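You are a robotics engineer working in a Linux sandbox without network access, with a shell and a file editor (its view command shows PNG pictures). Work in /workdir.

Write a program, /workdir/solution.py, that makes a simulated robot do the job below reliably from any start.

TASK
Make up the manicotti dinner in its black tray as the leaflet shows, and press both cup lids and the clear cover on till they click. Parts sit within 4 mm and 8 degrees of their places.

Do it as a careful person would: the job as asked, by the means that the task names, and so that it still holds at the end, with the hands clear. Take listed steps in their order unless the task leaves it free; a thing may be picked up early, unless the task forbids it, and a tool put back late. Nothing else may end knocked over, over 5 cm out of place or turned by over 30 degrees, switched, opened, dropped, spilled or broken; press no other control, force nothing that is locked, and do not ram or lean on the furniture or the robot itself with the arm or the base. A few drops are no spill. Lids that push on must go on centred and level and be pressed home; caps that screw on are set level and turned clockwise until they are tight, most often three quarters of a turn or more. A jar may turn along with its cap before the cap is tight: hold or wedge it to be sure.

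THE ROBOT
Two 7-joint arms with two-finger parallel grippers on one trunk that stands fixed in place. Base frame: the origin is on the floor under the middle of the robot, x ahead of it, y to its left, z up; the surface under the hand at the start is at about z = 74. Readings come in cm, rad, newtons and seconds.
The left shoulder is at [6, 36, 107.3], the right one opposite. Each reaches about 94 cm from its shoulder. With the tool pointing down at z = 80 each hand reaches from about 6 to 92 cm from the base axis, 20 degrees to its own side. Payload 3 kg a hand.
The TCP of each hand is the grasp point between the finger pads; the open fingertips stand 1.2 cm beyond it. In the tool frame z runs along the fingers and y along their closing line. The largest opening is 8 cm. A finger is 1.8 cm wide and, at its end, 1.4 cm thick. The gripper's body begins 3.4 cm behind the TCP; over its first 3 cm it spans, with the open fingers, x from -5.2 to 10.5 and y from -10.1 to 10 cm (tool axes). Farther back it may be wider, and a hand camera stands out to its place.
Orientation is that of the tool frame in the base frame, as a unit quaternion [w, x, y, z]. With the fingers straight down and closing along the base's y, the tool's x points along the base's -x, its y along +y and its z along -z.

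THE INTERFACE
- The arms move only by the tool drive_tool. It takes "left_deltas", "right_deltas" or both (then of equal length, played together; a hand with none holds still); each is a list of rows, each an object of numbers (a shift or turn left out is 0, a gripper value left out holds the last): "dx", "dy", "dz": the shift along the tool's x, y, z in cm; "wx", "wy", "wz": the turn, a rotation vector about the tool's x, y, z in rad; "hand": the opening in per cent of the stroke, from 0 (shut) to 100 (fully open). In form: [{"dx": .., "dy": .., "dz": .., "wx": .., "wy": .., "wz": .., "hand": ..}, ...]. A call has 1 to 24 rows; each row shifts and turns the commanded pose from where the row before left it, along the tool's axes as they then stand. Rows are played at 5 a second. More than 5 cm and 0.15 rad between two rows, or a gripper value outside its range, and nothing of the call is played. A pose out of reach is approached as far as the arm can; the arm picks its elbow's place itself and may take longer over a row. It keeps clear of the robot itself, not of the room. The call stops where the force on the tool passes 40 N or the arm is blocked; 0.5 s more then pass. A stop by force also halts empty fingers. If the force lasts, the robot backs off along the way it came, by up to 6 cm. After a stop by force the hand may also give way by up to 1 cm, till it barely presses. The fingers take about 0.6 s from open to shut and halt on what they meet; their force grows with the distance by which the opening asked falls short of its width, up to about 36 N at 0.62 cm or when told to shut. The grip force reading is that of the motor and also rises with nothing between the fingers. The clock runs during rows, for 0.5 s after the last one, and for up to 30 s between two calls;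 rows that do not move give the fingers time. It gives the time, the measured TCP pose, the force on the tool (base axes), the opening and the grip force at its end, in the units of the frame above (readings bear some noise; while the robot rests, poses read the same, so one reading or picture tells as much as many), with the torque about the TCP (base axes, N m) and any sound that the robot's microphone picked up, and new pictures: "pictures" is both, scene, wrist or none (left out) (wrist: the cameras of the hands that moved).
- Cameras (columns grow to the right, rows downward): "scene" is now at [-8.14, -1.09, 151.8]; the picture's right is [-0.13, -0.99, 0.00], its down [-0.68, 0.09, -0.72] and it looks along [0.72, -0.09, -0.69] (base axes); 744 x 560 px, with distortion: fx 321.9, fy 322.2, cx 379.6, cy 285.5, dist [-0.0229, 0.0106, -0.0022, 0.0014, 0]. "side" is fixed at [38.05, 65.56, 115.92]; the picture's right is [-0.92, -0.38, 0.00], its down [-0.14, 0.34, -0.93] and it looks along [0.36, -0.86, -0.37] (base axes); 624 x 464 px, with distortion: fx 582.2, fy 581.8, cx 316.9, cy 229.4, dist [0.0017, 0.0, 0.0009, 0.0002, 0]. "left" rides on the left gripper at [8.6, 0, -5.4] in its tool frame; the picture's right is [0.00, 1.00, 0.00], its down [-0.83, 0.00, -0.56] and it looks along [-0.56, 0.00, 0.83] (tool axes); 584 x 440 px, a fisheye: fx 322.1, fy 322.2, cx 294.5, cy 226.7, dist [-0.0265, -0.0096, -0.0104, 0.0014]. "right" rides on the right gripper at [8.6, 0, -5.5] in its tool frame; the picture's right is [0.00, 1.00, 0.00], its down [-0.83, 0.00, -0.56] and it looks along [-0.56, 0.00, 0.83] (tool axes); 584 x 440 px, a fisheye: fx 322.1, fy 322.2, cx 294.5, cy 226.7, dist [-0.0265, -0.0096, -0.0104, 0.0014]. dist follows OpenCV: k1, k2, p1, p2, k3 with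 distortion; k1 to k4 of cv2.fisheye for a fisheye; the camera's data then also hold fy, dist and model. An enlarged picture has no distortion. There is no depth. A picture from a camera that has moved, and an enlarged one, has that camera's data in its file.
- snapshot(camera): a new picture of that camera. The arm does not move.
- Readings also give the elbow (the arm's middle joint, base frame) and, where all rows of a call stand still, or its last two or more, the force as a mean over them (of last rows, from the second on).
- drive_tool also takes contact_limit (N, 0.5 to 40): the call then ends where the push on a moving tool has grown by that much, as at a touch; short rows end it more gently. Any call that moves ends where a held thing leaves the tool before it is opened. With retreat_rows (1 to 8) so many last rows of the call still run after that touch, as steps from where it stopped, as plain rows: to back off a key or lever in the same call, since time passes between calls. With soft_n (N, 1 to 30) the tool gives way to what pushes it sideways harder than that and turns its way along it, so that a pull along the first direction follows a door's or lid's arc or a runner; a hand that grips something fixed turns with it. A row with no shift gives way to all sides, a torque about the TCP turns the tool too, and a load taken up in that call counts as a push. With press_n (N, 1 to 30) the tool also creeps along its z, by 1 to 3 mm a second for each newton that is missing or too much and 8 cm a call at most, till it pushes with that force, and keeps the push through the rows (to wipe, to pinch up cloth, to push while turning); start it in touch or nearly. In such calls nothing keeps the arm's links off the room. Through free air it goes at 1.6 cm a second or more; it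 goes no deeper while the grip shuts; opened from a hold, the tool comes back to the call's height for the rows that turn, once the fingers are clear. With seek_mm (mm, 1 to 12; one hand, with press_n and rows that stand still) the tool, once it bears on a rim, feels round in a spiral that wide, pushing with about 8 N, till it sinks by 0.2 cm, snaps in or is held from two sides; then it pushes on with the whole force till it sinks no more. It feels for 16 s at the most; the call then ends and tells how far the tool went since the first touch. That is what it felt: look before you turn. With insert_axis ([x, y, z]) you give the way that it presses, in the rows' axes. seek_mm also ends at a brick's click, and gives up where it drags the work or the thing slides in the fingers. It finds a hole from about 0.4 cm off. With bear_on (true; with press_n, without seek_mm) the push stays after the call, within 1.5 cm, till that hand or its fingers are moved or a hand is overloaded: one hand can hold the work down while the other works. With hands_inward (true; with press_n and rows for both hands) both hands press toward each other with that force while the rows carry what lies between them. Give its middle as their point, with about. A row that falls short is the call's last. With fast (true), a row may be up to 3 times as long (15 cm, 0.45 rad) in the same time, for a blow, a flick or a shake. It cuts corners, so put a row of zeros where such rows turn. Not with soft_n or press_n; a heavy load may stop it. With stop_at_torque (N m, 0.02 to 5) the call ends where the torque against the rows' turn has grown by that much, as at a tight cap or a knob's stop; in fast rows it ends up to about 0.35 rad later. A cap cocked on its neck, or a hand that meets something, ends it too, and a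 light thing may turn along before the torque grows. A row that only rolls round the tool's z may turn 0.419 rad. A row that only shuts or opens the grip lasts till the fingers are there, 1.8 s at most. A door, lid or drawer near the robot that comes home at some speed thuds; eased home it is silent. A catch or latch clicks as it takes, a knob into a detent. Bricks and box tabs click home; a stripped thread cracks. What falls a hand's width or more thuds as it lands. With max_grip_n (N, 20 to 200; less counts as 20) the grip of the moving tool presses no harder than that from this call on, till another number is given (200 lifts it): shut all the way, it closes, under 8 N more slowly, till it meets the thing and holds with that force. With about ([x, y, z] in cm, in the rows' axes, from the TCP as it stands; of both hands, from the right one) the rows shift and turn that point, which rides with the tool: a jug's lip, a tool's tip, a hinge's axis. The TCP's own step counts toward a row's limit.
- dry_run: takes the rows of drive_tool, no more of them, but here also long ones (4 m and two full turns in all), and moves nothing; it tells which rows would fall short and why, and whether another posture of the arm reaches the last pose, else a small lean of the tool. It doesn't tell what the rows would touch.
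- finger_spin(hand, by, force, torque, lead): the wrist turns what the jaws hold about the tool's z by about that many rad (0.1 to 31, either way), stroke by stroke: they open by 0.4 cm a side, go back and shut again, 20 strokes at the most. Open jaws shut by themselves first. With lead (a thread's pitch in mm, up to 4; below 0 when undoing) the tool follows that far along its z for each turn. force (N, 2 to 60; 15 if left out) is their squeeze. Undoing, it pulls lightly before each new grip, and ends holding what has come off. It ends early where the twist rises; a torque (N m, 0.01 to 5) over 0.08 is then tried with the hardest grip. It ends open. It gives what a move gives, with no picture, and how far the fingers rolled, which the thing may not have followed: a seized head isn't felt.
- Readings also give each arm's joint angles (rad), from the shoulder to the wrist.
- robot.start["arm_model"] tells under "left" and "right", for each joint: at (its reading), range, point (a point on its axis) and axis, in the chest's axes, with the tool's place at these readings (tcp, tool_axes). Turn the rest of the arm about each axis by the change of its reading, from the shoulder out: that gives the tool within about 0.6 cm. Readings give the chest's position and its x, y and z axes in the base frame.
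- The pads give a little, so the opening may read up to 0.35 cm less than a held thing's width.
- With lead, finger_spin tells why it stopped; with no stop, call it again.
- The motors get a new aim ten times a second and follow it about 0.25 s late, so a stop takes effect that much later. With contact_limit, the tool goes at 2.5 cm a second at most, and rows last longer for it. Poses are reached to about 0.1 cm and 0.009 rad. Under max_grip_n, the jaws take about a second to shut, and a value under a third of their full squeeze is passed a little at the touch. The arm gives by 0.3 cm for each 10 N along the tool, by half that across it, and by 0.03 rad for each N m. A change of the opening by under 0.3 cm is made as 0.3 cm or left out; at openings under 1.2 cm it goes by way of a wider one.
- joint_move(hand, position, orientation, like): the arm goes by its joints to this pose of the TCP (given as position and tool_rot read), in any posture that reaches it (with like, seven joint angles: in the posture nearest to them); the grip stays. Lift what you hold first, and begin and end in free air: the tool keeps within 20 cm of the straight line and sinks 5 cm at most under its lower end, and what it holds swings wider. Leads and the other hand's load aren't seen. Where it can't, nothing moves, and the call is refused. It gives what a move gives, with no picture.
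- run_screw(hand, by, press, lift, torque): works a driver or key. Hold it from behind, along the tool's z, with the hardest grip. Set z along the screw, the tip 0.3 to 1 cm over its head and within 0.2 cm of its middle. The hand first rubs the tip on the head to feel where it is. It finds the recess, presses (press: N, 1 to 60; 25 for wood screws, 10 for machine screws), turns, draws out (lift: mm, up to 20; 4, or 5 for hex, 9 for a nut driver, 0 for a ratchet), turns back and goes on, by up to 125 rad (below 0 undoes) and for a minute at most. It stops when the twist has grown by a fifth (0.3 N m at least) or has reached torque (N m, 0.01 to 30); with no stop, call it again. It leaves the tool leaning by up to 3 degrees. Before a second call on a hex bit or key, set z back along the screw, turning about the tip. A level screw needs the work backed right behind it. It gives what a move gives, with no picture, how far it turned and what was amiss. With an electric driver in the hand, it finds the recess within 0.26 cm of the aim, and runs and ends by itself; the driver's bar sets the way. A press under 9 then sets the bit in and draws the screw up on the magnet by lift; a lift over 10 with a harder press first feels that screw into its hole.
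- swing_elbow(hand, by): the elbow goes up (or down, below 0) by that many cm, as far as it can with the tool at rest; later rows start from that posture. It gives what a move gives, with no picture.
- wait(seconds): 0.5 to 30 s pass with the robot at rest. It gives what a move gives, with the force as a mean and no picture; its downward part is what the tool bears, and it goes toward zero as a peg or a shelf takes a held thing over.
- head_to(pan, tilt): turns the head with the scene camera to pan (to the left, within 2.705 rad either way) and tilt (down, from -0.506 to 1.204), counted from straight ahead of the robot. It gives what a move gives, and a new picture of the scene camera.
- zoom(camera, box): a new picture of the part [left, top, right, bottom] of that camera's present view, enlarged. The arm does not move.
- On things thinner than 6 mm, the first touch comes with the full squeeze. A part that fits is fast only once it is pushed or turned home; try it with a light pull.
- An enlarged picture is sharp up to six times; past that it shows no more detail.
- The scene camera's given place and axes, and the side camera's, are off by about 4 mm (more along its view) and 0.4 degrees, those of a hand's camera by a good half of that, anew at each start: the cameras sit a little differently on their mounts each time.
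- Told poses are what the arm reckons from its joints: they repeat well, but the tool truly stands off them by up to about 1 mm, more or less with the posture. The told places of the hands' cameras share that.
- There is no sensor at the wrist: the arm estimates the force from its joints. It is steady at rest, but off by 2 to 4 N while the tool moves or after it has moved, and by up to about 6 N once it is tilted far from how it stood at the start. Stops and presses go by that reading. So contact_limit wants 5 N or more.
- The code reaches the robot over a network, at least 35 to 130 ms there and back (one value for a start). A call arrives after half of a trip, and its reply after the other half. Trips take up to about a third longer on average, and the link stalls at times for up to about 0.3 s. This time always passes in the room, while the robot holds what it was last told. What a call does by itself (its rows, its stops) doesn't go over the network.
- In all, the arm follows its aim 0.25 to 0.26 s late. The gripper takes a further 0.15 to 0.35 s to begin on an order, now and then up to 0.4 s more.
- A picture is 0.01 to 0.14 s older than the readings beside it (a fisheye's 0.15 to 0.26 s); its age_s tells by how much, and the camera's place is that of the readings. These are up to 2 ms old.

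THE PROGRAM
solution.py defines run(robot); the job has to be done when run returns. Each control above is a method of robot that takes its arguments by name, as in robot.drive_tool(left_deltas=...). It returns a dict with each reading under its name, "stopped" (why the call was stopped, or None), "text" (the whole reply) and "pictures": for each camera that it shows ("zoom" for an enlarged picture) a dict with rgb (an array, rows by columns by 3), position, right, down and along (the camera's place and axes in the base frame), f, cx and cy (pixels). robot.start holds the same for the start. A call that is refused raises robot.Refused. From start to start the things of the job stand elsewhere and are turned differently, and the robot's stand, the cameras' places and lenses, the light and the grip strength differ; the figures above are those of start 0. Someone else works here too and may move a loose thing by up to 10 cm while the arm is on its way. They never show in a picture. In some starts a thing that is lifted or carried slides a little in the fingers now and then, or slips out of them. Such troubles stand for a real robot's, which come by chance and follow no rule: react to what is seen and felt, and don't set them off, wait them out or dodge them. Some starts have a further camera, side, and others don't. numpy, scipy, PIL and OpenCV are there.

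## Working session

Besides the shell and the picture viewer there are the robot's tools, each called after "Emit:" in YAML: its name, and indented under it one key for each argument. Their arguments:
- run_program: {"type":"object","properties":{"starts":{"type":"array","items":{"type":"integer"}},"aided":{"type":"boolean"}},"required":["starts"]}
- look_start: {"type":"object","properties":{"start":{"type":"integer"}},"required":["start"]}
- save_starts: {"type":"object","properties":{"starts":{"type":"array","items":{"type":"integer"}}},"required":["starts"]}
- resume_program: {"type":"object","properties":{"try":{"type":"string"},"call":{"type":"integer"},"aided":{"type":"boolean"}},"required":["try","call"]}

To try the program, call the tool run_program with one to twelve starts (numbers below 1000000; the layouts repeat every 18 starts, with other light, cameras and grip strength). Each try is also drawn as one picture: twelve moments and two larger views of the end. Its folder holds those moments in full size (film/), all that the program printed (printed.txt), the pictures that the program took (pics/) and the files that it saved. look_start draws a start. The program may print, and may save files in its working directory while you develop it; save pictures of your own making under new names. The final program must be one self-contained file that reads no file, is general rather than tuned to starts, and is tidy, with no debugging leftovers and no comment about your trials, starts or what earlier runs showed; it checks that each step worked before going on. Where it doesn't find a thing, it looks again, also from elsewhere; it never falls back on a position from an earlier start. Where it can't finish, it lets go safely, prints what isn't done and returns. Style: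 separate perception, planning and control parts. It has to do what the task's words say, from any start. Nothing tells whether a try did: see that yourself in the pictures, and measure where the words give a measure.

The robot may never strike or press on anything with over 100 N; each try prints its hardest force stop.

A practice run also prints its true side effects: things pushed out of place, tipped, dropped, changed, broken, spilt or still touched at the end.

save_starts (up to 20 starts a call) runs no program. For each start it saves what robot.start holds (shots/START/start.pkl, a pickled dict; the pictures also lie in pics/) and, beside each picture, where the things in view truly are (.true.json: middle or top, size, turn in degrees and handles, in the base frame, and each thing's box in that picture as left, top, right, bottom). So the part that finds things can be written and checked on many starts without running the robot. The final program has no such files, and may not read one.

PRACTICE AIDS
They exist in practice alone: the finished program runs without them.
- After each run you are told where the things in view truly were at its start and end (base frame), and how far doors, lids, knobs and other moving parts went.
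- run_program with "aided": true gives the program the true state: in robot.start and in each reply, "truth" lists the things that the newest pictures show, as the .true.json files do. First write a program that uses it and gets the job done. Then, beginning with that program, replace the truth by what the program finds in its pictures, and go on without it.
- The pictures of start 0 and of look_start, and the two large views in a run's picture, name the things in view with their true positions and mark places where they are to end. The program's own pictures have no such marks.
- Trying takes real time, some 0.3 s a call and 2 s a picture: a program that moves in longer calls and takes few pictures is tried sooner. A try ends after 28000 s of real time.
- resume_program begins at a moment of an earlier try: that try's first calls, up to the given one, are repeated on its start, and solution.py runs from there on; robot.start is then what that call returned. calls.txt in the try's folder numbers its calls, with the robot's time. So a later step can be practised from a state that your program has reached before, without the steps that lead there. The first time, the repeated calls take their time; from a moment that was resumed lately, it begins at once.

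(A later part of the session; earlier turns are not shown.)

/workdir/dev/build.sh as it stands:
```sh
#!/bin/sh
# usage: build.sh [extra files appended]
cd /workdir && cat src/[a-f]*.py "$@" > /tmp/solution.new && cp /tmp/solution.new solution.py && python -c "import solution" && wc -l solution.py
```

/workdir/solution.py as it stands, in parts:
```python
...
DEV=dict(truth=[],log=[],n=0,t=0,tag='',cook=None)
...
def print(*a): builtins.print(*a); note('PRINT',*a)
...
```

```bash
cd /workdir; for s in 44 28 31 36 12; do echo == $s; grep "PULL\|RISE\|PRINT\|contact_limit': 15\|passed\|max_grip_n.*stopped\|STUDY\|DRAG" runs/048_start$s/out.txt | sed "s/('dinner tray', //" | cut -c1-150; done
```

```text
== 44
[142 224s] PULL 4.0 88.94329619377118 1.7641914410507624
[192 303s]   RISE 0.42 q 0.80 [ 0.24 -0.03  0.42] 3 [77.8, -14.1, 75.8], -90.0, 3)
[199 324s] PRINT cheese manicotti for the slot 1: the tray had left its holder
[215 350s]   RISE -0.01 q 0.80 [-0.11 -0.01 -0.01] 3 [77.5, -14.0, 75.3], -90.0, 0)
[227 371s]   STUDY 51 cheese manicotti q0.97 [79.78 -3.71 76.2 ] axis [ 0.08 -0.    1.  ] moved [ 0.02  0.01 -0.04] ERR [-0.02  0.09  0.  ] yaw -0.4 t
[318 505s]   RISE -0.03 q 0.88 [-0.02  0.04 -0.03] 7 [77.6, -14.0, 75.3], -90.0, 0)
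[341 546s] PULL 4.0 160.98460585139213 -1.523875149678485
[359 579s]   RISE 0.89 q 0.82 [-3.65  1.33  0.89] 8 [73.9, -12.7, 76.2], -92.0, 1)
[364 597s]    drive_tool {'contact_limit': 15} [68.63, -13.55, 77.55] [0.2, 0.1, -1.6] stopped in row 21 (right hand): the force on the tool changed b
[366 600s] PRINT marinara cup for the back cup pocket: the tray had left its holder
[382 625s]   RISE 0.42 q 0.85 [-0.17 -0.05  0.42] 8 [77.5, -14.1, 75.7], -90.0, 3)
[389 646s] PRINT pesto cup for the front cup pocket: the tray had left its holder
[405 672s]   RISE -0.04 q 0.84 [-0.1  -0.09 -0.04] 8 [77.5, -14.1, 75.3], -90.0, 0)
[436 720s]   RISE -0.03 q 0.72 [-0.09 -0.14 -0.03] 9 [77.5, -14.1, 75.3], -90.0, 0)
[471 772s]   RISE -0.04 q 0.71 [ 0.05 -0.12 -0.04] 10 [77.6, -14.1, 75.3], -90.0, 0)
[505 818s]   RISE -0.03 q 0.73 [ 0.03 -0.13 -0.03] 11 [77.6, -14.1, 75.3], -90.0, 0)
[541 872s]   RISE 0.05 q 0.00 [-1.63  0.    0.05] 12 [77.6, -14.0, 75.3], -90.0, 0)
[542 878s] PRINT The dinner is made up; lids and cover clicked home.
== 28
[75 119s] PULL 4.0 267.2938994799192 -11.11450977805206
[145 229s]   RISE 0.96 q 0.86 [-0.   -3.94  0.96] 1 [77.6, -18.0, 76.3], -101.0, 0)
[152 251s] PRINT cheese manicotti for the slot 3: the tray had left its holder
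[168 279s]   RISE -0.01 q 0.86 [-0.09  0.   -0.01] 1 [77.5, -14.0, 75.3], -90.0, 0)
[180 299s]   STUDY 43 cheese manicotti q0.95 [79.24 -8.79 76.2 ] axis [0.09 0.01 1.  ] moved [ 0.05 -0.   -0.11] ERR [0.04 0.01 0.  ] yaw -0.3 tilt 5.
[337 546s]   RISE -0.03 q 0.90 [ 0.01 -0.09 -0.03] 7 [77.6, -14.1, 75.3], -90.0, 0)
[360 586s] PULL 4.0 255.8934895158829 -2.385819534621387
[365 603s]    drive_tool {} [67.97, -14.09, 78.71] [2.1, 2.9, -6.4] stopped in row 13 (right hand): the force on the tool passed its limit at 47 N (th
[368 607s] PRINT marinara cup for the back cup pocket: deliberate
[384 632s]   RISE 0.42 q 0.83 [0.11 0.33 0.42] 8 [77.7, -13.7, 75.8], -90.0, 2)
[391 653s] PRINT pesto cup for the front cup pocket: the tray had left its holder
[407 678s]   RISE -0.05 q 0.82 [-0.05  0.05 -0.05] 8 [77.5, -14.0, 75.3], -90.0, 0)
[438 728s]   RISE -0.05 q 0.77 [-0.08  0.01 -0.05] 9 [77.5, -14.0, 75.3], -90.0, 0)
[472 778s]   RISE -0.02 q 0.74 [-0.04  0.08 -0.02] 10 [77.6, -14.0, 75.3], -90.0, 0)
[506 826s]   RISE -0.03 q 0.76 [ 0.    0.03 -0.03] 11 [77.6, -14.0, 75.3], -90.0, 0)
[542 882s]   RISE 0.07 q 0.15 [-9.75  7.57  0.07] 12 [77.7, -13.9, 75.3], -90.0, 0)
[543 888s] PRINT The dinner is made up; lids and cover clicked home.
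== 31
[213 334s] PULL 4.0 166.13628421434632 -3.016950973631557
[221 351s] PRINT meatball for the round pocket 3: deliberate
[237 377s]   RISE 0.93 q 0.87 [-3.78  1.    0.93] 5 [73.8, -13.0, 76.2], -93.0, 1)
[244 398s] PRINT meatball for the round pocket 2: the tray had left its holder
[260 424s]   RISE -0.01 q 0.92 [-0.08  0.02 -0.01] 5 [77.5, -14.0, 75.3], -90.0, 0)
[313 508s]   RISE 0.01 q 0.91 [-0.05 -0.04  0.01] 7 [77.6, -14.1, 75.3], -90.0, 0)
[345 562s]   RISE -0.02 q 0.81 [-0.03 -0.06 -0.02] 8 [77.6, -14.1, 75.3], -90.0, 0)
[367 600s] PULL 4.0 186.0287610042354 2.1538175177663454
[385 633s]   RISE 0.91 q 0.61 [-3.94 -0.37  0.91] 9 [73.7, -14.5, 76.2], -88.0, 1)
[392 655s] PRINT pesto cup for the front cup pocket: the tray had left its holder
[408 682s]   RISE -0.02 q 0.67 [-0.11 -0.08 -0.02] 9 [77.5, -14.1, 75.3], -90.0, 0)
[443 735s]   RISE 0.00 q 0.67 [ 0.04 -0.05  0.  ] 10 [77.7, -14.1, 75.3], -90.0, 0)
[478 785s]   RISE 0.01 q 0.63 [ 0.05 -0.04  0.01] 11 [77.7, -14.1, 75.3], -90.0, 0)
[514 841s]   RISE 0.02 q 0.00 [-1.63  0.    0.02] 12 [77.7, -13.9, 75.3], -90.0, 0)
[515 848s] PRINT The dinner is made up; lids and cover clicked home.
== 36
[143 226s] PULL 4.0 269.3932051478999 9.160084581971695
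[151 244s] PRINT spinach manicotti for the slot 2: deliberate
[167 269s]   RISE 0.95 q 0.92 [ 0.11 -3.88  0.95] 3 [77.7, -17.9, 76.3], -81.0, 1)
[175 292s] PRINT cheese manicotti for the slot 1: the tray had left its holder
[191 317s]   RISE 0.00 q 0.92 [-0.07  0.06  0.  ] 3 [77.5, -13.9, 75.3], -90.0, 0)
[288 470s]   RISE -0.02 q 0.87 [-0.05  0.02 -0.02] 7 [77.5, -14.0, 75.3], -90.0, 0)
[311 510s] PULL 2.5 92.38144718478473 -5.466775098707339
[329 543s]   RISE -0.03 q 0.84 [ 0.12  0.1  -0.03] 8 [77.7, -13.9, 75.3], -90.0, 0)
[360 593s]   RISE -0.02 q 0.79 [ 0.12  0.04 -0.02] 9 [77.7, -13.9, 75.3], -90.0, 0)
[395 644s]   RISE -0.03 q 0.78 [ 0.12  0.03 -0.03] 10 [77.7, -13.9, 75.3], -90.0, 0)
[429 693s]   RISE -0.06 q 0.74 [ 0.13  0.26 -0.06] 11 [77.7, -13.9, 75.3], -90.0, 0)
[465 751s]   RISE 0.98 q 0.12 [-9.28  8.8   0.98] 12 [77.7, -13.9, 75.3], -90.0, 0)
[466 758s] PRINT The dinner is made up; lids and cover clicked home.
== 12
[169 262s] PULL 2.5 106.89954473463222 1.9064562179653688
[299 461s]   RISE -0.06 q 0.87 [ 0.03 -0.12 -0.06] 7 [77.6, -14.1, 75.3], -90.0, 0)
[331 511s]   RISE -0.02 q 0.89 [ 0.03 -0.1  -0.02] 7 [77.6, -14.1, 75.3], -90.0, 0)
[363 565s]   RISE -0.03 q 0.83 [ 0.05 -0.1  -0.03] 8 [77.6, -14.1, 75.3], -90.0, 0)
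[394 615s]   RISE -0.02 q 0.73 [ 0.05 -0.18 -0.02] 9 [77.6, -14.1, 75.3], -90.0, 0)
[428 663s]   RISE -0.03 q 0.70 [ 0.1  -0.12 -0.03] 10 [77.7, -14.0, 75.3], -90.0, 0)
[453 700s] PULL 2.5 127.19287908415936 -5.204000400331092
[471 730s]   RISE -0.07 q 0.62 [ 0.05  0.1  -0.07] 11 [77.6, -14.0, 75.3], -90.0, 0)
[489 759s]   STUDY 103 clear cover q0.00 [ 70.71 -37.06  74.04] axis [0. 0. 1.] moved [-2.76 10.51  0.03] ERR [3.81 5.64 0.04] yaw -89.6 tilt 0.2/0 BI
[489 759s] PRINT clear cover for the tray's rim: it isn't where it was
[503 798s]   RISE -0.08 q 0.52 [ 0.    0.16 -0.08] 11 [77.6, -14.0, 75.3], -90.0, 0)
[539 852s]   RISE 0.18 q 0.17 [-9.4   6.76  0.18] 12 [77.7, -13.9, 75.3], -90.0, 0)
[540 859s] PRINT The dinner is made up; lids and cover clicked home.
```

```bash
cd /workdir; awk -F'[][ ]' '$2>=471' runs/048_start12/out.txt | grep -v "sway" | cut -c1-220; ls -la runs/048_start12/log.pkl
```

```text
[471 730s]   SEEK 97 None ('dinner tray', [77.6, -14.0, 75.3], -90.0, 0)
[471 730s]   RISE -0.07 q 0.62 [ 0.05  0.1  -0.07] 11 ('dinner tray', [77.6, -14.0, 75.3], -90.0, 0)
[471 730s]   minded None ('dinner tray', [77.6, -14.0, 75.3], -90.0, 0)
[474 738s]   tray True [-0.01 -0.04 -0.01] -0.01
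[477 742s]   see close_in 99 clear cover 11.0 0.87 [ 73.47 -47.57  74.01] 9 moved [-0.08  0.    0.01] ERR [-0.03  0.13  0.01] yaw 0.0 tilt 0.0/0 
[480 745s]   see close_in 100 clear cover 3.0 0.00 [ 73.47 -47.57  74.01] 9 moved [0. 0. 0.] ERR [ 6.57 -4.87  0.01] yaw 0.0 tilt 0.0/0 BIG
[489 759s]   STUDY 103 clear cover q0.00 [ 70.71 -37.06  74.04] axis [0. 0. 1.] moved [-2.76 10.51  0.03] ERR [3.81 5.64 0.04] yaw -89.6 tilt 0.2/0 BIG
[489 759s] PRINT clear cover for the tray's rim: it isn't where it was
[494 779s]   loose clear cover [ 66.85 -42.59  74.  ] ERR [-0.05  0.11  0.  ] yaw 0.4 tilt 0.0/0 
[503 798s]   SEEK 110 None ('dinner tray', [77.6, -14.0, 75.3], -90.0, 0)
[503 798s]   RISE -0.08 q 0.52 [ 0.    0.16 -0.08] 11 ('dinner tray', [77.6, -14.0, 75.3], -90.0, 0)
[503 798s]   minded None ('dinner tray', [77.6, -14.0, 75.3], -90.0, 0)
[506 804s]   tray True [-0.   -0.05 -0.03] 0.02
[509 807s]   see close_in 112 clear cover 11.0 0.88 [ 66.81 -42.59  74.02] 9 moved [-0.03  0.    0.02] ERR [-0.09  0.11  0.02] yaw 0.5 tilt 0.0/0 
[512 810s]   see close_in 113 clear cover 3.0 0.89 [ 66.85 -42.59  73.99] 9 moved [ 0.03 -0.   -0.03] ERR [-0.05  0.11 -0.01] yaw 0.4 tilt 0.0/0 
[512 810s] MOVE clear cover right -> tray's rim cost 0.4 | [ 66.85 -42.59  79.19] yaw 9 pitch -0 room 2.00 reach 19.0 | [ 77.54 -13.88  81.22] yaw -90 pitch 0 room 2.00 reach 5.6
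[515 816s]   felt [ 0.04 -0.04  0.07] 0.17 [2.3, -4.0, -0.3]
[516 817s]   gripped 1.74 31.2 [ 0.05 -0.04  0.07]
[520 825s]   held 114 [-0.06  0.    0.11] 0.1 q0.68 ERR [-0.02 -0.07 -0.08] yaw 0.5 tilt 0.1/0 
[522 829s]    drive_tool {'contact_limit': 5} [77.52, -13.86, 81.3] [2.2, -2.5, -2.0] stopped in row 9 (right hand): the force on the tool changed by as much as was asked; the  []
[522 829s]   felt [-0.02 -0.05  0.23] 0.21 [2.2, -2.5, -2.0]
[524 833s]    drive_tool {'press_n': 22} [77.65, -13.9, 81.15] [-6.6, -6.0, 21.2]  ['heard: snap']
[530 840s]   see check 115 clear cover 3.0 0.84 [ 77.61 -13.61  75.95] -90 moved [ 0.08  0.27 -0.07] ERR [-0.09  0.29 -0.05] yaw 0.1 tilt 0.0/0 
[530 840s]   checked True off [ 0.08  0.27 -0.07] click True
[539 852s]   SEEK 118 None ('dinner tray', [77.7, -13.9, 75.3], -90.0, 0)
[539 852s]   RISE 0.18 q 0.17 [-9.4   6.76  0.18] 12 ('dinner tray', [77.7, -13.9, 75.3], -90.0, 0)
[539 852s]   minded None ('dinner tray', [77.7, -13.9, 75.3], -90.0, 0)
[540 859s] PRINT The dinner is made up; lids and cover clicked home.
[540 859s] cpu 90 elbow ymin -41.6
-rw-r--r-- 1 agent agent 97984061 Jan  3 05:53 runs/048_start12/log.pkl
```

```bash
cd /workdir; dev/build.sh; awk 'length>120' solution.py; python - <<'E'
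import ast,re,collections
s=open('/workdir/solution.py').read(); t=ast.parse(s)
names=[n.name for n in ast.walk(t) if isinstance(n,(ast.FunctionDef,ast.ClassDef))]
names+=[x.id for n in t.body if isinstance(n,ast.Assign) for tg in n.targets for x in ast.walk(tg) if isinstance(x,ast.Name)]
print('unused',[n for n in set(names) if len(re.findall(r'\b'+n+r'\b',s))<2 and not n.startswith('__')])
for f in ast.walk(t):
    if isinstance(f,ast.FunctionDef):
        st={x.id for x in ast.walk(f) if isinstance(x,ast.Name) and isinstance(x.ctx,ast.Store)}; ld={x.id for x in ast.walk(f) if isinstance(x,ast.Name) and isinstance(x.ctx,ast.Load)}
        if st-ld-{'_'}: print(f.name,st-ld-{'_'})
print(re.findall(r'truth|open\(|pickle|DEV',s))
E
cp solution.py dev/backup/solution_049.py; rm -rf dev/backup/src_049; cp -r src dev/backup/src_049; md5sum solution.py
```

```text
1858 solution.py
unused ['run']
[]
440d8583a23b2b6b07cf42cd9ea09df7  solution.py
```

Emit:
run_program:
  starts: [64,65,66,67,68,69]

```text
start 64: the program ran to its end; ended at 551 s after 359 calls; force stops 0; side effects: none; picture: runs/049_start64/film.png
truly, at the start (base frame, cm): frozen cheese manicotti middle [83.1, 22.1, 76.6], turned -87.0 degrees; frozen spinach manicotti middle [83.1, 11.7, 76.6], turned -94.0 degrees; frozen cheese manicotti middle [83.1, 16.9, 76.6], turned -88.0 degrees; frozen spinach manicotti middle [83.2, 6.5, 76.6], turned -92.0 degrees; frozen meatball middle [71.8, 21.0, 76.9], turned -90.0 degrees; frozen meatball middle [72.4, 14.2, 76.9], turned -40.0 degrees; frozen meatball middle [71.9, 7.4, 76.9], turned 10.0 degrees; marinara portion cup middle [63.5, 18.9, 77.0], turned -90.0 degrees; pesto portion cup middle [63.6, 9.3, 77.0], turned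 -90.0 degrees; portion cup lid middle [60.7, -18.1, 74.5], turned -93.0 degrees; portion cup lid middle [59.8, -26.8, 74.5], turned -107.0 degrees; dome cover middle [80.9, -48.5, 76.6], turned -11.0 degrees; dinner tray middle [77.6, -14.0, 75.3], turned -90.0 degrees; prep board middle [75.3, 14.2, 74.6], turned -90.0 degrees
truly, at the end (base frame, cm): frozen cheese manicotti middle [80.2, -3.7, 75.8], turned -90.0 degrees; frozen spinach manicotti middle [80.4, -8.4, 75.8], turned -90.0 degrees; frozen cheese manicotti middle [80.4, -12.9, 75.8], turned -90.0 degrees; frozen spinach manicotti middle [80.2, -17.5, 75.8], turned -90.0 degrees; frozen meatball middle [72.3, -4.4, 76.1], turned -104.0 degrees; frozen meatball middle [72.3, -10.5, 76.1], turned -55.0 degrees; frozen meatball middle [72.2, -16.7, 76.2], turned 26.0 degrees; marinara portion cup middle [81.8, -23.4, 76.2], turned -84.0 degrees; pesto portion cup middle [73.6, -23.3, 76.2], turned -104.0 degrees; portion cup lid middle [81.8, -23.4, 77.9], turned -78.0 degrees; portion cup lid middle [73.6, -23.3, 77.9], turned -92.0 degrees; dome cover middle [77.7, -13.9, 78.6], turned -90.0 degrees
The dinner is made up; lids and cover clicked home.

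start 65: the program ran to its end; ended at 735 s after 436 calls; force stops 0; side effects: none; picture: runs/049_start65/film.png
truly, at the start (base frame, cm): frozen cheese manicotti middle [82.2, 25.9, 76.6], turned -84.0 degrees; frozen spinach manicotti middle [82.7, 15.5, 76.6], turned -91.0 degrees; frozen cheese manicotti middle [82.4, 20.7, 76.6], turned -85.0 degrees; frozen spinach manicotti middle [82.9, 10.3, 76.6], turned -89.0 degrees; frozen meatball middle [71.0, 24.4, 76.9], turned -87.0 degrees; frozen meatball middle [71.9, 17.6, 76.9], turned -37.0 degrees; frozen meatball middle [71.6, 10.8, 76.9], turned 13.0 degrees; marinara portion cup middle [62.8, 22.0, 77.0], turned -87.0 degrees; pesto portion cup middle [63.2, 12.4, 77.0], turned -87.0 degrees; portion cup lid middle [62.1, -10.9, 74.5], turned -76.0 degrees; portion cup lid middle [60.2, -30.9, 74.5], turned -58.0 degrees; dome cover middle [82.2, -42.9, 76.6], turned -4.0 degrees; dinner tray middle [77.6, -14.0, 75.3], turned -90.0 degrees; prep board middle [74.8, 17.7, 74.6], turned -87.0 degrees
truly, at the end (base frame, cm): frozen cheese manicotti middle [80.2, -3.7, 75.8], turned -90.0 degrees; frozen spinach manicotti middle [80.3, -8.3, 75.8], turned -89.0 degrees; frozen cheese manicotti middle [80.3, -12.9, 75.8], turned -90.0 degrees; frozen spinach manicotti middle [80.2, -17.4, 75.8], turned -90.0 degrees; frozen meatball middle [72.3, -4.4, 76.2], turned -134.0 degrees; frozen meatball middle [72.3, -10.5, 76.1], turned -52.0 degrees; frozen meatball middle [72.3, -16.7, 76.1], turned 13.0 degrees; marinara portion cup middle [81.9, -23.3, 76.2], turned -118.0 degrees; pesto portion cup middle [73.7, -23.3, 76.2], turned -102.0 degrees; portion cup lid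 middle [73.7, -23.3, 77.9], turned -60.0 degrees; portion cup lid middle [81.9, -23.3, 77.9], turned -43.0 degrees; dome cover middle [77.7, -13.9, 78.6], turned -90.0 degrees
spinach manicotti for the slot 4: the part slipped out of the fingers
meatball for the round pocket 1: the part slipped out of the fingers
The dinner is made up; lids and cover clicked home.

start 66: the program ran to its end; ended at 668 s after 424 calls; force stops 0; side effects: none; picture: runs/049_start66/film.png
truly, at the start (base frame, cm): frozen cheese manicotti middle [84.8, 29.6, 76.6], turned -78.0 degrees; frozen spinach manicotti middle [86.3, 19.3, 76.6], turned -85.0 degrees; frozen cheese manicotti middle [85.5, 24.5, 76.6], turned -79.0 degrees; frozen spinach manicotti middle [87.1, 14.2, 76.6], turned -83.0 degrees; frozen meatball middle [73.7, 26.9, 76.9], turned -81.0 degrees; frozen meatball middle [75.4, 20.3, 76.9], turned -31.0 degrees; frozen meatball middle [75.8, 13.5, 76.9], turned 19.0 degrees; marinara portion cup middle [65.8, 23.7, 77.0], turned -81.0 degrees; pesto portion cup middle [67.3, 14.2, 77.0], turned -81.0 degrees; portion cup lid middle [61.9, -9.5, 74.5], turned -76.0 degrees; portion cup lid middle [61.2, -18.2, 74.5], turned -105.0 degrees; dome cover middle [73.5, -47.7, 76.6], turned 9.0 degrees; prep board middle [78.2, 20.7, 74.6], turned -81.0 degrees; dinner tray middle [77.6, -14.0, 75.3], turned -90.0 degrees
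truly, at the end (base frame, cm): frozen cheese manicotti middle [80.2, -3.7, 75.8], turned -90.0 degrees; frozen spinach manicotti middle [80.3, -8.2, 75.8], turned -90.0 degrees; frozen cheese manicotti middle [80.3, -12.9, 75.8], turned -90.0 degrees; frozen spinach manicotti middle [80.3, -17.5, 75.8], turned -90.0 degrees; frozen meatball middle [72.3, -4.4, 76.1], turned -95.0 degrees; frozen meatball middle [72.3, -10.5, 76.1], turned -62.0 degrees; frozen meatball middle [72.3, -16.6, 76.1], turned 18.0 degrees; marinara portion cup middle [81.8, -23.2, 76.2], turned -102.0 degrees; pesto portion cup middle [73.6, -23.2, 76.2], turned -96.0 degrees; portion cup lid middle [73.6, -23.2, 77.9], turned -61.0 degrees; portion cup lid middle [81.8, -23.2, 77.9], turned -89.0 degrees; dome cover middle [77.7, -13.9, 78.6], turned -90.0 degrees
The dinner is made up; lids and cover clicked home.

start 67: the program ran to its end; ended at 588 s after 378 calls; force stops 0; side effects: none; picture: runs/049_start67/film.png
truly, at the start (base frame, cm): frozen cheese manicotti middle [83.6, 24.0, 76.6], turned -98.0 degrees; frozen spinach manicotti middle [81.6, 13.8, 76.6], turned -105.0 degrees; frozen cheese manicotti middle [82.6, 18.9, 76.6], turned -99.0 degrees; frozen spinach manicotti middle [80.5, 8.7, 76.6], turned -103.0 degrees; frozen meatball middle [72.4, 25.3, 76.9], turned -101.0 degrees; frozen meatball middle [71.6, 18.5, 76.9], turned -51.0 degrees; frozen meatball middle [69.7, 12.0, 76.9], turned -1.0 degrees; marinara portion cup middle [63.8, 25.0, 77.0], turned -101.0 degrees; pesto portion cup middle [61.9, 15.6, 77.0], turned -101.0 degrees; portion cup lid middle [61.4, -17.5, 74.5], turned -86.0 degrees; portion cup lid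 middle [61.4, -29.2, 74.5], turned -83.0 degrees; dome cover middle [84.0, -42.6, 76.6], turned -11.0 degrees; dinner tray middle [77.6, -14.0, 75.3], turned -90.0 degrees; prep board middle [74.4, 17.9, 74.6], turned -101.0 degrees
truly, at the end (base frame, cm): frozen cheese manicotti middle [80.2, -3.8, 75.8], turned -90.0 degrees; frozen spinach manicotti middle [80.2, -8.3, 75.8], turned -90.0 degrees; frozen cheese manicotti middle [80.2, -12.8, 75.8], turned -90.0 degrees; frozen spinach manicotti middle [80.2, -17.5, 75.8], turned -90.0 degrees; frozen meatball middle [72.3, -4.5, 76.1], turned -132.0 degrees; frozen meatball middle [72.3, -10.6, 76.1], turned -37.0 degrees; frozen meatball middle [72.3, -16.7, 76.1], turned -16.0 degrees; marinara portion cup middle [81.9, -23.4, 76.2], turned -132.0 degrees; pesto portion cup middle [73.7, -23.4, 76.2], turned -117.0 degrees; portion cup lid middle [73.7, -23.4, 77.9], turned -71.0 degrees; portion cup lid middle [81.9, -23.4, 77.9], turned -68.0 degrees; dome cover middle [77.7, -14.0, 78.6], turned -90.0 degrees
The dinner is made up; lids and cover clicked home.

start 68: the program ran to its end; ended at 608 s after 394 calls; force stops 0; side effects: none; picture: runs/049_start68/film.png
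truly, at the start (base frame, cm): frozen cheese manicotti middle [80.0, 21.8, 76.6], turned -86.0 degrees; frozen spinach manicotti middle [80.2, 11.4, 76.6], turned -93.0 degrees; frozen cheese manicotti middle [80.1, 16.6, 76.6], turned -87.0 degrees; frozen spinach manicotti middle [80.3, 6.2, 76.6], turned -91.0 degrees; frozen meatball middle [68.7, 20.5, 76.9], turned -89.0 degrees; frozen meatball middle [69.4, 13.7, 76.9], turned -39.0 degrees; frozen meatball middle [69.0, 6.9, 76.9], turned 11.0 degrees; marinara portion cup middle [60.4, 18.3, 77.0], turned -89.0 degrees; pesto portion cup middle [60.7, 8.7, 77.0], turned -89.0 degrees; portion cup lid middle [60.3, -17.7, 74.5], turned -81.0 degrees; portion cup lid middle [61.9, -27.4, 74.5], turned -94.0 degrees; dome cover middle [72.8, -48.1, 76.6], turned -11.0 degrees; prep board middle [72.3, 13.8, 74.6], turned -89.0 degrees; dinner tray middle [77.6, -14.0, 75.3], turned -90.0 degrees
truly, at the end (base frame, cm): frozen cheese manicotti middle [80.3, -3.8, 75.8], turned -90.0 degrees; frozen spinach manicotti middle [80.2, -8.3, 75.8], turned -89.0 degrees; frozen cheese manicotti middle [80.2, -13.0, 75.8], turned -90.0 degrees; frozen spinach manicotti middle [80.2, -17.5, 75.8], turned -90.0 degrees; frozen meatball middle [72.3, -4.4, 76.1], turned -124.0 degrees; frozen meatball middle [72.3, -10.5, 76.1], turned -69.0 degrees; frozen meatball middle [72.3, -16.6, 76.1], turned 26.0 degrees; marinara portion cup middle [81.7, -23.3, 76.2], turned -72.0 degrees; pesto portion cup middle [73.6, -23.3, 76.2], turned -87.0 degrees; portion cup lid middle [73.6, -23.3, 77.9], turned -65.0 degrees; portion cup lid middle [81.7, -23.3, 77.9], turned -77.0 degrees; dome cover middle [77.7, -13.9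, 78.6], turned -90.0 degrees
The dinner is made up; lids and cover clicked home.

start 69: the program ran to its end; ended at 742 s after 466 calls; force stops 0; side effects: none; picture: runs/049_start69/film.png
truly, at the start (base frame, cm): frozen cheese manicotti middle [84.6, 28.6, 76.6], turned -74.0 degrees; frozen spinach manicotti middle [86.9, 18.5, 76.6], turned -81.0 degrees; frozen cheese manicotti middle [85.8, 23.5, 76.6], turned -75.0 degrees; frozen spinach manicotti middle [88.1, 13.4, 76.6], turned -79.0 degrees; frozen meatball middle [73.8, 25.1, 76.9], turned -77.0 degrees; frozen meatball middle [75.9, 18.6, 76.9], turned -27.0 degrees; frozen meatball middle [76.8, 11.9, 76.9], turned 23.0 degrees; marinara portion cup middle [66.2, 21.4, 77.0], turned -77.0 degrees; pesto portion cup middle [68.3, 12.0, 77.0], turned -77.0 degrees; portion cup lid middle [61.3, -8.9, 74.5], turned -67.0 degrees; portion cup lid middle [62.8, -28.0, 74.5], turned -90.0 degrees; dome cover middle [83.4, -45.9, 76.6], turned 5.0 degrees; prep board middle [78.8, 19.3, 74.6], turned -77.0 degrees; dinner tray middle [77.6, -14.0, 75.3], turned -90.0 degrees
truly, at the end (base frame, cm): frozen cheese manicotti middle [80.3, -12.9, 75.8], turned -90.0 degrees; frozen spinach manicotti middle [80.2, -8.3, 75.8], turned -90.0 degrees; frozen cheese manicotti middle [80.2, -3.6, 75.8], turned -90.0 degrees; frozen spinach manicotti middle [80.4, -17.4, 75.8], turned -90.0 degrees; frozen meatball middle [72.3, -4.4, 76.1], turned -106.0 degrees; frozen meatball middle [72.3, -10.5, 76.1], turned -12.0 degrees; frozen meatball middle [72.3, -16.6, 76.1], turned 23.0 degrees; marinara portion cup middle [81.8, -23.3, 76.2], turned -106.0 degrees; pesto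 portion cup middle [73.6, -23.4, 76.2], turned -91.0 degrees; portion cup lid middle [73.6, -23.4, 77.9], turned -52.0 degrees; portion cup lid middle [81.8, -23.3, 77.9], turned -72.0 degrees; dome cover middle [77.7, -13.9, 78.6], turned -90.0 degrees
cheese manicotti for the slot 1: the part slipped out of the fingers
cheese manicotti for the slot 1: the part slipped out of the fingers
The dinner is made up; lids and cover clicked home.
```

Emit:
run_program:
  starts: [70,71,72,73,74,75]

```text
start 70: the program ran to its end; ended at 649 s after 423 calls; force stops 0; side effects: none; picture: runs/050_start70/film.png
truly, at the start (base frame, cm): frozen cheese manicotti middle [86.0, 27.2, 76.6], turned -96.0 degrees; frozen spinach manicotti middle [84.5, 16.9, 76.6], turned -103.0 degrees; frozen cheese manicotti middle [85.2, 22.0, 76.6], turned -97.0 degrees; frozen spinach manicotti middle [83.7, 11.8, 76.6], turned -101.0 degrees; frozen meatball middle [74.7, 27.9, 76.9], turned -99.0 degrees; frozen meatball middle [74.3, 21.1, 76.9], turned -49.0 degrees; frozen meatball middle [72.7, 14.4, 76.9], turned 1.0 degrees; marinara portion cup middle [66.2, 27.1, 77.0], turned -99.0 degrees; pesto portion cup middle [64.8, 17.7, 77.0], turned -99.0 degrees; portion cup lid middle [60.4, -14.0, 74.5], turned -76.0 degrees; portion cup lid middle [60.3, -23.2, 74.5], turned -124.0 degrees; dome cover middle [76.4, -42.8, 76.6], turned 4.0 degrees; dinner tray middle [77.6, -14.0, 75.3], turned -90.0 degrees; prep board middle [77.1, 20.6, 74.6], turned -99.0 degrees
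truly, at the end (base frame, cm): frozen cheese manicotti middle [80.3, -3.8, 75.8], turned -90.0 degrees; frozen spinach manicotti middle [80.3, -8.3, 75.8], turned -90.0 degrees; frozen cheese manicotti middle [80.3, -12.9, 75.8], turned -90.0 degrees; frozen spinach manicotti middle [80.2, -17.6, 75.8], turned -90.0 degrees; frozen meatball middle [72.3, -4.4, 76.1], turned -113.0 degrees; frozen meatball middle [72.3, -16.6, 76.1], turned -79.0 degrees; frozen meatball middle [72.3, -10.5, 76.1], turned -13.0 degrees; marinara portion cup middle [81.9, -23.4, 76.2], turned -107.0 degrees; pesto portion cup middle [73.7, -23.3, 76.2], turned -113.0 degrees; portion cup lid middle [73.7, -23.3, 77.9], turned -62.0 degrees; portion cup lid middle [81.9, -23.4, 77.9], turned -110.0 degrees; dome cover middle [77.7, -13.9, 78.6], turned -90.0 degrees
The dinner is made up; lids and cover clicked home.

start 71: the program ran to its end; ended at 697 s after 445 calls; force stops 0; side effects: none; picture: runs/050_start71/film.png
truly, at the start (base frame, cm): frozen cheese manicotti middle [82.0, 28.7, 76.6], turned -69.0 degrees; frozen spinach manicotti middle [85.2, 18.8, 76.6], turned -76.0 degrees; frozen cheese manicotti middle [83.6, 23.8, 76.6], turned -70.0 degrees; frozen spinach manicotti middle [86.9, 13.9, 76.6], turned -74.0 degrees; frozen meatball middle [71.6, 24.2, 76.9], turned -72.0 degrees; frozen meatball middle [74.3, 18.0, 76.9], turned -22.0 degrees; frozen meatball middle [75.8, 11.3, 76.9], turned 28.0 degrees; marinara portion cup middle [64.3, 19.7, 77.0], turned -72.0 degrees; pesto portion cup middle [67.3, 10.6, 77.0], turned -72.0 degrees; portion cup lid middle [61.9, -17.6, 74.5], turned -125.0 degrees; portion cup lid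 middle [60.7, -28.5, 74.5], turned -106.0 degrees; dome cover middle [77.8, -46.0, 76.6], turned -1.0 degrees; prep board middle [77.0, 18.9, 74.6], turned -72.0 degrees; dinner tray middle [77.6, -14.0, 75.3], turned -90.0 degrees
truly, at the end (base frame, cm): frozen cheese manicotti middle [80.2, -12.9, 75.8], turned -90.0 degrees; frozen spinach manicotti middle [80.2, -8.1, 75.8], turned -90.0 degrees; frozen cheese manicotti middle [80.2, -3.5, 75.8], turned -90.0 degrees; frozen spinach manicotti middle [80.4, -17.5, 75.8], turned -90.0 degrees; frozen meatball middle [72.3, -4.4, 76.1], turned -88.0 degrees; frozen meatball middle [72.3, -10.5, 76.1], turned -38.0 degrees; frozen meatball middle [72.3, -16.6, 76.1], turned -4.0 degrees; marinara portion cup middle [81.8, -23.3, 76.2], turned -70.0 degrees; pesto portion cup middle [73.6, -23.3, 76.2], turned -87.0 degrees; portion cup lid middle [81.8, -23.3, 77.9], turned -108.0 degrees; portion cup lid middle [73.6, -23.3, 77.9], turned -91.0 degrees; dome cover middle [77.7, -13.9, 78.6], turned -90.0 degrees
cheese manicotti for the slot 1: the part slipped out of the fingers
The dinner is made up; lids and cover clicked home.

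start 72: the program ran to its end; ended at 569 s after 356 calls; force stops 0; side effects: none; picture: runs/050_start72/film.png
truly, at the start (base frame, cm): frozen cheese manicotti middle [80.3, 22.8, 76.6], turned -89.0 degrees; frozen spinach manicotti middle [79.9, 12.4, 76.6], turned -96.0 degrees; frozen cheese manicotti middle [80.1, 17.6, 76.6], turned -90.0 degrees; frozen spinach manicotti middle [79.7, 7.2, 76.6], turned -94.0 degrees; frozen meatball middle [69.0, 22.3, 76.9], turned -92.0 degrees; frozen meatball middle [69.3, 15.5, 76.9], turned -42.0 degrees; frozen meatball middle [68.5, 8.7, 76.9], turned 8.0 degrees; marinara portion cup middle [60.6, 20.6, 77.0], turned -92.0 degrees; pesto portion cup middle [60.3, 11.0, 77.0], turned -92.0 degrees; portion cup lid middle [62.2, -15.4, 74.5], turned -86.0 degrees; portion cup lid middle [63.3, -24.5, 74.5], turned -93.0 degrees; dome cover middle [71.5, -44.2, 76.6], turned 6.0 degrees; dinner tray middle [77.6, -14.0, 75.3], turned -90.0 degrees; prep board middle [72.2, 15.3, 74.6], turned -92.0 degrees
truly, at the end (base frame, cm): frozen cheese manicotti middle [80.3, -3.6, 75.8], turned -90.0 degrees; frozen spinach manicotti middle [80.3, -8.1, 75.8], turned -90.0 degrees; frozen cheese manicotti middle [80.3, -12.9, 75.8], turned -90.0 degrees; frozen spinach manicotti middle [80.3, -17.5, 75.8], turned -90.0 degrees; frozen meatball middle [72.3, -4.4, 76.1], turned -108.0 degrees; frozen meatball middle [72.3, -10.5, 76.1], turned -58.0 degrees; frozen meatball middle [72.3, -16.6, 76.1], turned 23.0 degrees; marinara portion cup middle [81.7, -23.3, 76.2], turned -76.0 degrees; pesto portion cup middle [73.5, -23.3, 76.2], turned -91.0 degrees; portion cup lid middle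 [73.5, -23.3, 77.9], turned -69.0 degrees; portion cup lid middle [81.7, -23.3, 77.9], turned -77.0 degrees; dome cover middle [77.7, -13.9, 78.6], turned -90.0 degrees
The dinner is made up; lids and cover clicked home.

start 73: the program ran to its end; ended at 597 s after 378 calls; force stops 0; side effects: none; picture: runs/050_start73/film.png
truly, at the start (base frame, cm): frozen cheese manicotti middle [83.8, 22.9, 76.6], turned -87.0 degrees; frozen spinach manicotti middle [83.7, 12.5, 76.6], turned -94.0 degrees; frozen cheese manicotti middle [83.8, 17.7, 76.6], turned -88.0 degrees; frozen spinach manicotti middle [83.7, 7.3, 76.6], turned -92.0 degrees; frozen meatball middle [72.5, 22.0, 76.9], turned -90.0 degrees; frozen meatball middle [73.0, 15.2, 76.9], turned -40.0 degrees; frozen meatball middle [72.4, 8.4, 76.9], turned 10.0 degrees; marinara portion cup middle [64.2, 20.0, 77.0], turned -90.0 degrees; pesto portion cup middle [64.1, 10.4, 77.0], turned -90.0 degrees; portion cup lid middle [62.0, -10.5, 74.5], turned -107.0 degrees; portion cup lid middle [63.3, -18.9, 74.5], turned -83.0 degrees; dome cover middle [85.0, -42.8, 76.6], turned -7.0 degrees; prep board middle [75.9, 15.2, 74.6], turned -90.0 degrees; dinner tray middle [77.6, -14.0, 75.3], turned -90.0 degrees
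truly, at the end (base frame, cm): frozen cheese manicotti middle [80.3, -13.0, 75.8], turned -90.0 degrees; frozen spinach manicotti middle [80.2, -8.3, 75.8], turned -91.0 degrees; frozen cheese manicotti middle [80.2, -3.7, 75.8], turned -90.0 degrees; frozen spinach manicotti middle [80.2, -17.4, 75.8], turned -90.0 degrees; frozen meatball middle [72.3, -4.4, 76.2], turned -127.0 degrees; frozen meatball middle [72.3, -10.5, 76.1], turned -26.0 degrees; frozen meatball middle [72.3, -16.6, 76.1], turned 9.0 degrees; marinara portion cup middle [81.9, -23.3, 76.2], turned -103.0 degrees; pesto portion cup middle [73.7, -23.3, 76.2], turned -105.0 degrees; portion cup lid middle [73.7, -23.3, 77.9], turned -91.0 degrees; portion cup lid middle [81.9, -23.3, 77.9], turned -66.0 degrees; dome cover middle [77.7, -13.9, 78.6], turned -90.0 degrees
The dinner is made up; lids and cover clicked home.

start 74: the program ran to its end; ended at 625 s after 390 calls; force stops 0; side effects: none; picture: runs/050_start74/film.png
truly, at the start (base frame, cm): frozen cheese manicotti middle [82.8, 28.9, 76.6], turned -85.0 degrees; frozen spinach manicotti middle [83.1, 18.6, 76.6], turned -92.0 degrees; frozen cheese manicotti middle [82.9, 23.7, 76.6], turned -86.0 degrees; frozen spinach manicotti middle [83.2, 13.4, 76.6], turned -90.0 degrees; frozen meatball middle [71.5, 27.6, 76.9], turned -88.0 degrees; frozen meatball middle [72.3, 20.8, 76.9], turned -38.0 degrees; frozen meatball middle [71.9, 14.0, 76.9], turned 12.0 degrees; marinara portion cup middle [63.3, 25.4, 77.0], turned -88.0 degrees; pesto portion cup middle [63.6, 15.8, 77.0], turned -88.0 degrees; portion cup lid middle [62.3, -11.5, 74.5], turned -101.0 degrees; portion cup lid middle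 [61.8, -28.0, 74.5], turned -75.0 degrees; dome cover middle [74.0, -48.4, 76.6], turned 4.0 degrees; dinner tray middle [77.6, -14.0, 75.3], turned -90.0 degrees; prep board middle [75.2, 20.9, 74.6], turned -88.0 degrees
truly, at the end (base frame, cm): frozen cheese manicotti middle [80.2, -3.7, 75.8], turned -90.0 degrees; frozen spinach manicotti middle [80.3, -17.5, 75.8], turned -90.0 degrees; frozen cheese manicotti middle [80.3, -12.9, 75.8], turned -90.0 degrees; frozen spinach manicotti middle [80.2, -8.3, 75.8], turned -90.0 degrees; frozen meatball middle [72.3, -4.5, 76.1], turned -121.0 degrees; frozen meatball middle [72.3, -10.6, 76.1], turned -23.0 degrees; frozen meatball middle [72.3, -16.7, 76.1], turned -3.0 degrees; marinara portion cup middle [81.8, -23.5, 76.2], turned -119.0 degrees; pesto portion cup middle [73.6, -23.4, 76.2], turned -102.0 degrees; portion cup lid middle [73.6, -23.4, 77.9], turned -86.0 degrees; portion cup lid middle [81.8, -23.5, 77.9], turned -61.0 degrees; dome cover middle [77.7, -14.0, 78.6], turned -90.0 degrees
spinach manicotti for the slot 4: the part slipped out of the fingers
The dinner is made up; lids and cover clicked home.

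start 75: the program ran to its end; ended at 721 s after 462 calls; force stops 0; side effects: none; picture: runs/050_start75/film.png
truly, at the start (base frame, cm): frozen cheese manicotti middle [83.4, 22.2, 76.6], turned -99.0 degrees; frozen spinach manicotti middle [81.4, 12.0, 76.6], turned -106.0 degrees; frozen cheese manicotti middle [82.4, 17.1, 76.6], turned -100.0 degrees; frozen spinach manicotti middle [80.3, 6.9, 76.6], turned -104.0 degrees; frozen meatball middle [72.2, 23.4, 76.9], turned -102.0 degrees; frozen meatball middle [71.4, 16.7, 76.9], turned -52.0 degrees; frozen meatball middle [69.4, 10.1, 76.9], turned -2.0 degrees; marinara portion cup middle [63.6, 23.1, 77.0], turned -102.0 degrees; pesto portion cup middle [61.7, 13.7, 77.0], turned -102.0 degrees; portion cup lid middle [60.6, -10.1, 74.5], turned -86.0 degrees; portion cup lid middle [61.9, -24.0, 74.5], turned -78.0 degrees; dome cover middle [71.1, -43.7, 76.6], turned -8.0 degrees; dinner tray middle [77.6, -14.0, 75.3], turned -90.0 degrees; prep board middle [74.2, 16.1, 74.6], turned -102.0 degrees
truly, at the end (base frame, cm): frozen cheese manicotti middle [80.3, -3.7, 75.8], turned -90.0 degrees; frozen spinach manicotti middle [80.3, -8.3, 75.8], turned -90.0 degrees; frozen cheese manicotti middle [80.3, -13.0, 75.8], turned -90.0 degrees; frozen spinach manicotti middle [80.2, -17.5, 75.8], turned -90.0 degrees; frozen meatball middle [72.3, -4.5, 76.1], turned -132.0 degrees; frozen meatball middle [72.3, -10.6, 76.1], turned -34.0 degrees; frozen meatball middle [72.2, -16.8, 76.2], turned -4.0 degrees; marinara portion cup middle [81.9, -23.4, 76.2], turned -132.0 degrees; pesto portion cup middle [73.7, -23.4, 76.2], turned -117.0 degrees; portion cup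 lid middle [73.7, -23.4, 77.9], turned -71.0 degrees; portion cup lid middle [81.9, -23.4, 77.9], turned -63.0 degrees; dome cover middle [77.7, -14.0, 78.6], turned -90.0 degrees
meatball for the round pocket 3: the part slipped out of the fingers
meatball for the round pocket 2: the part slipped out of the fingers
The dinner is made up; lids and cover clicked home.
```

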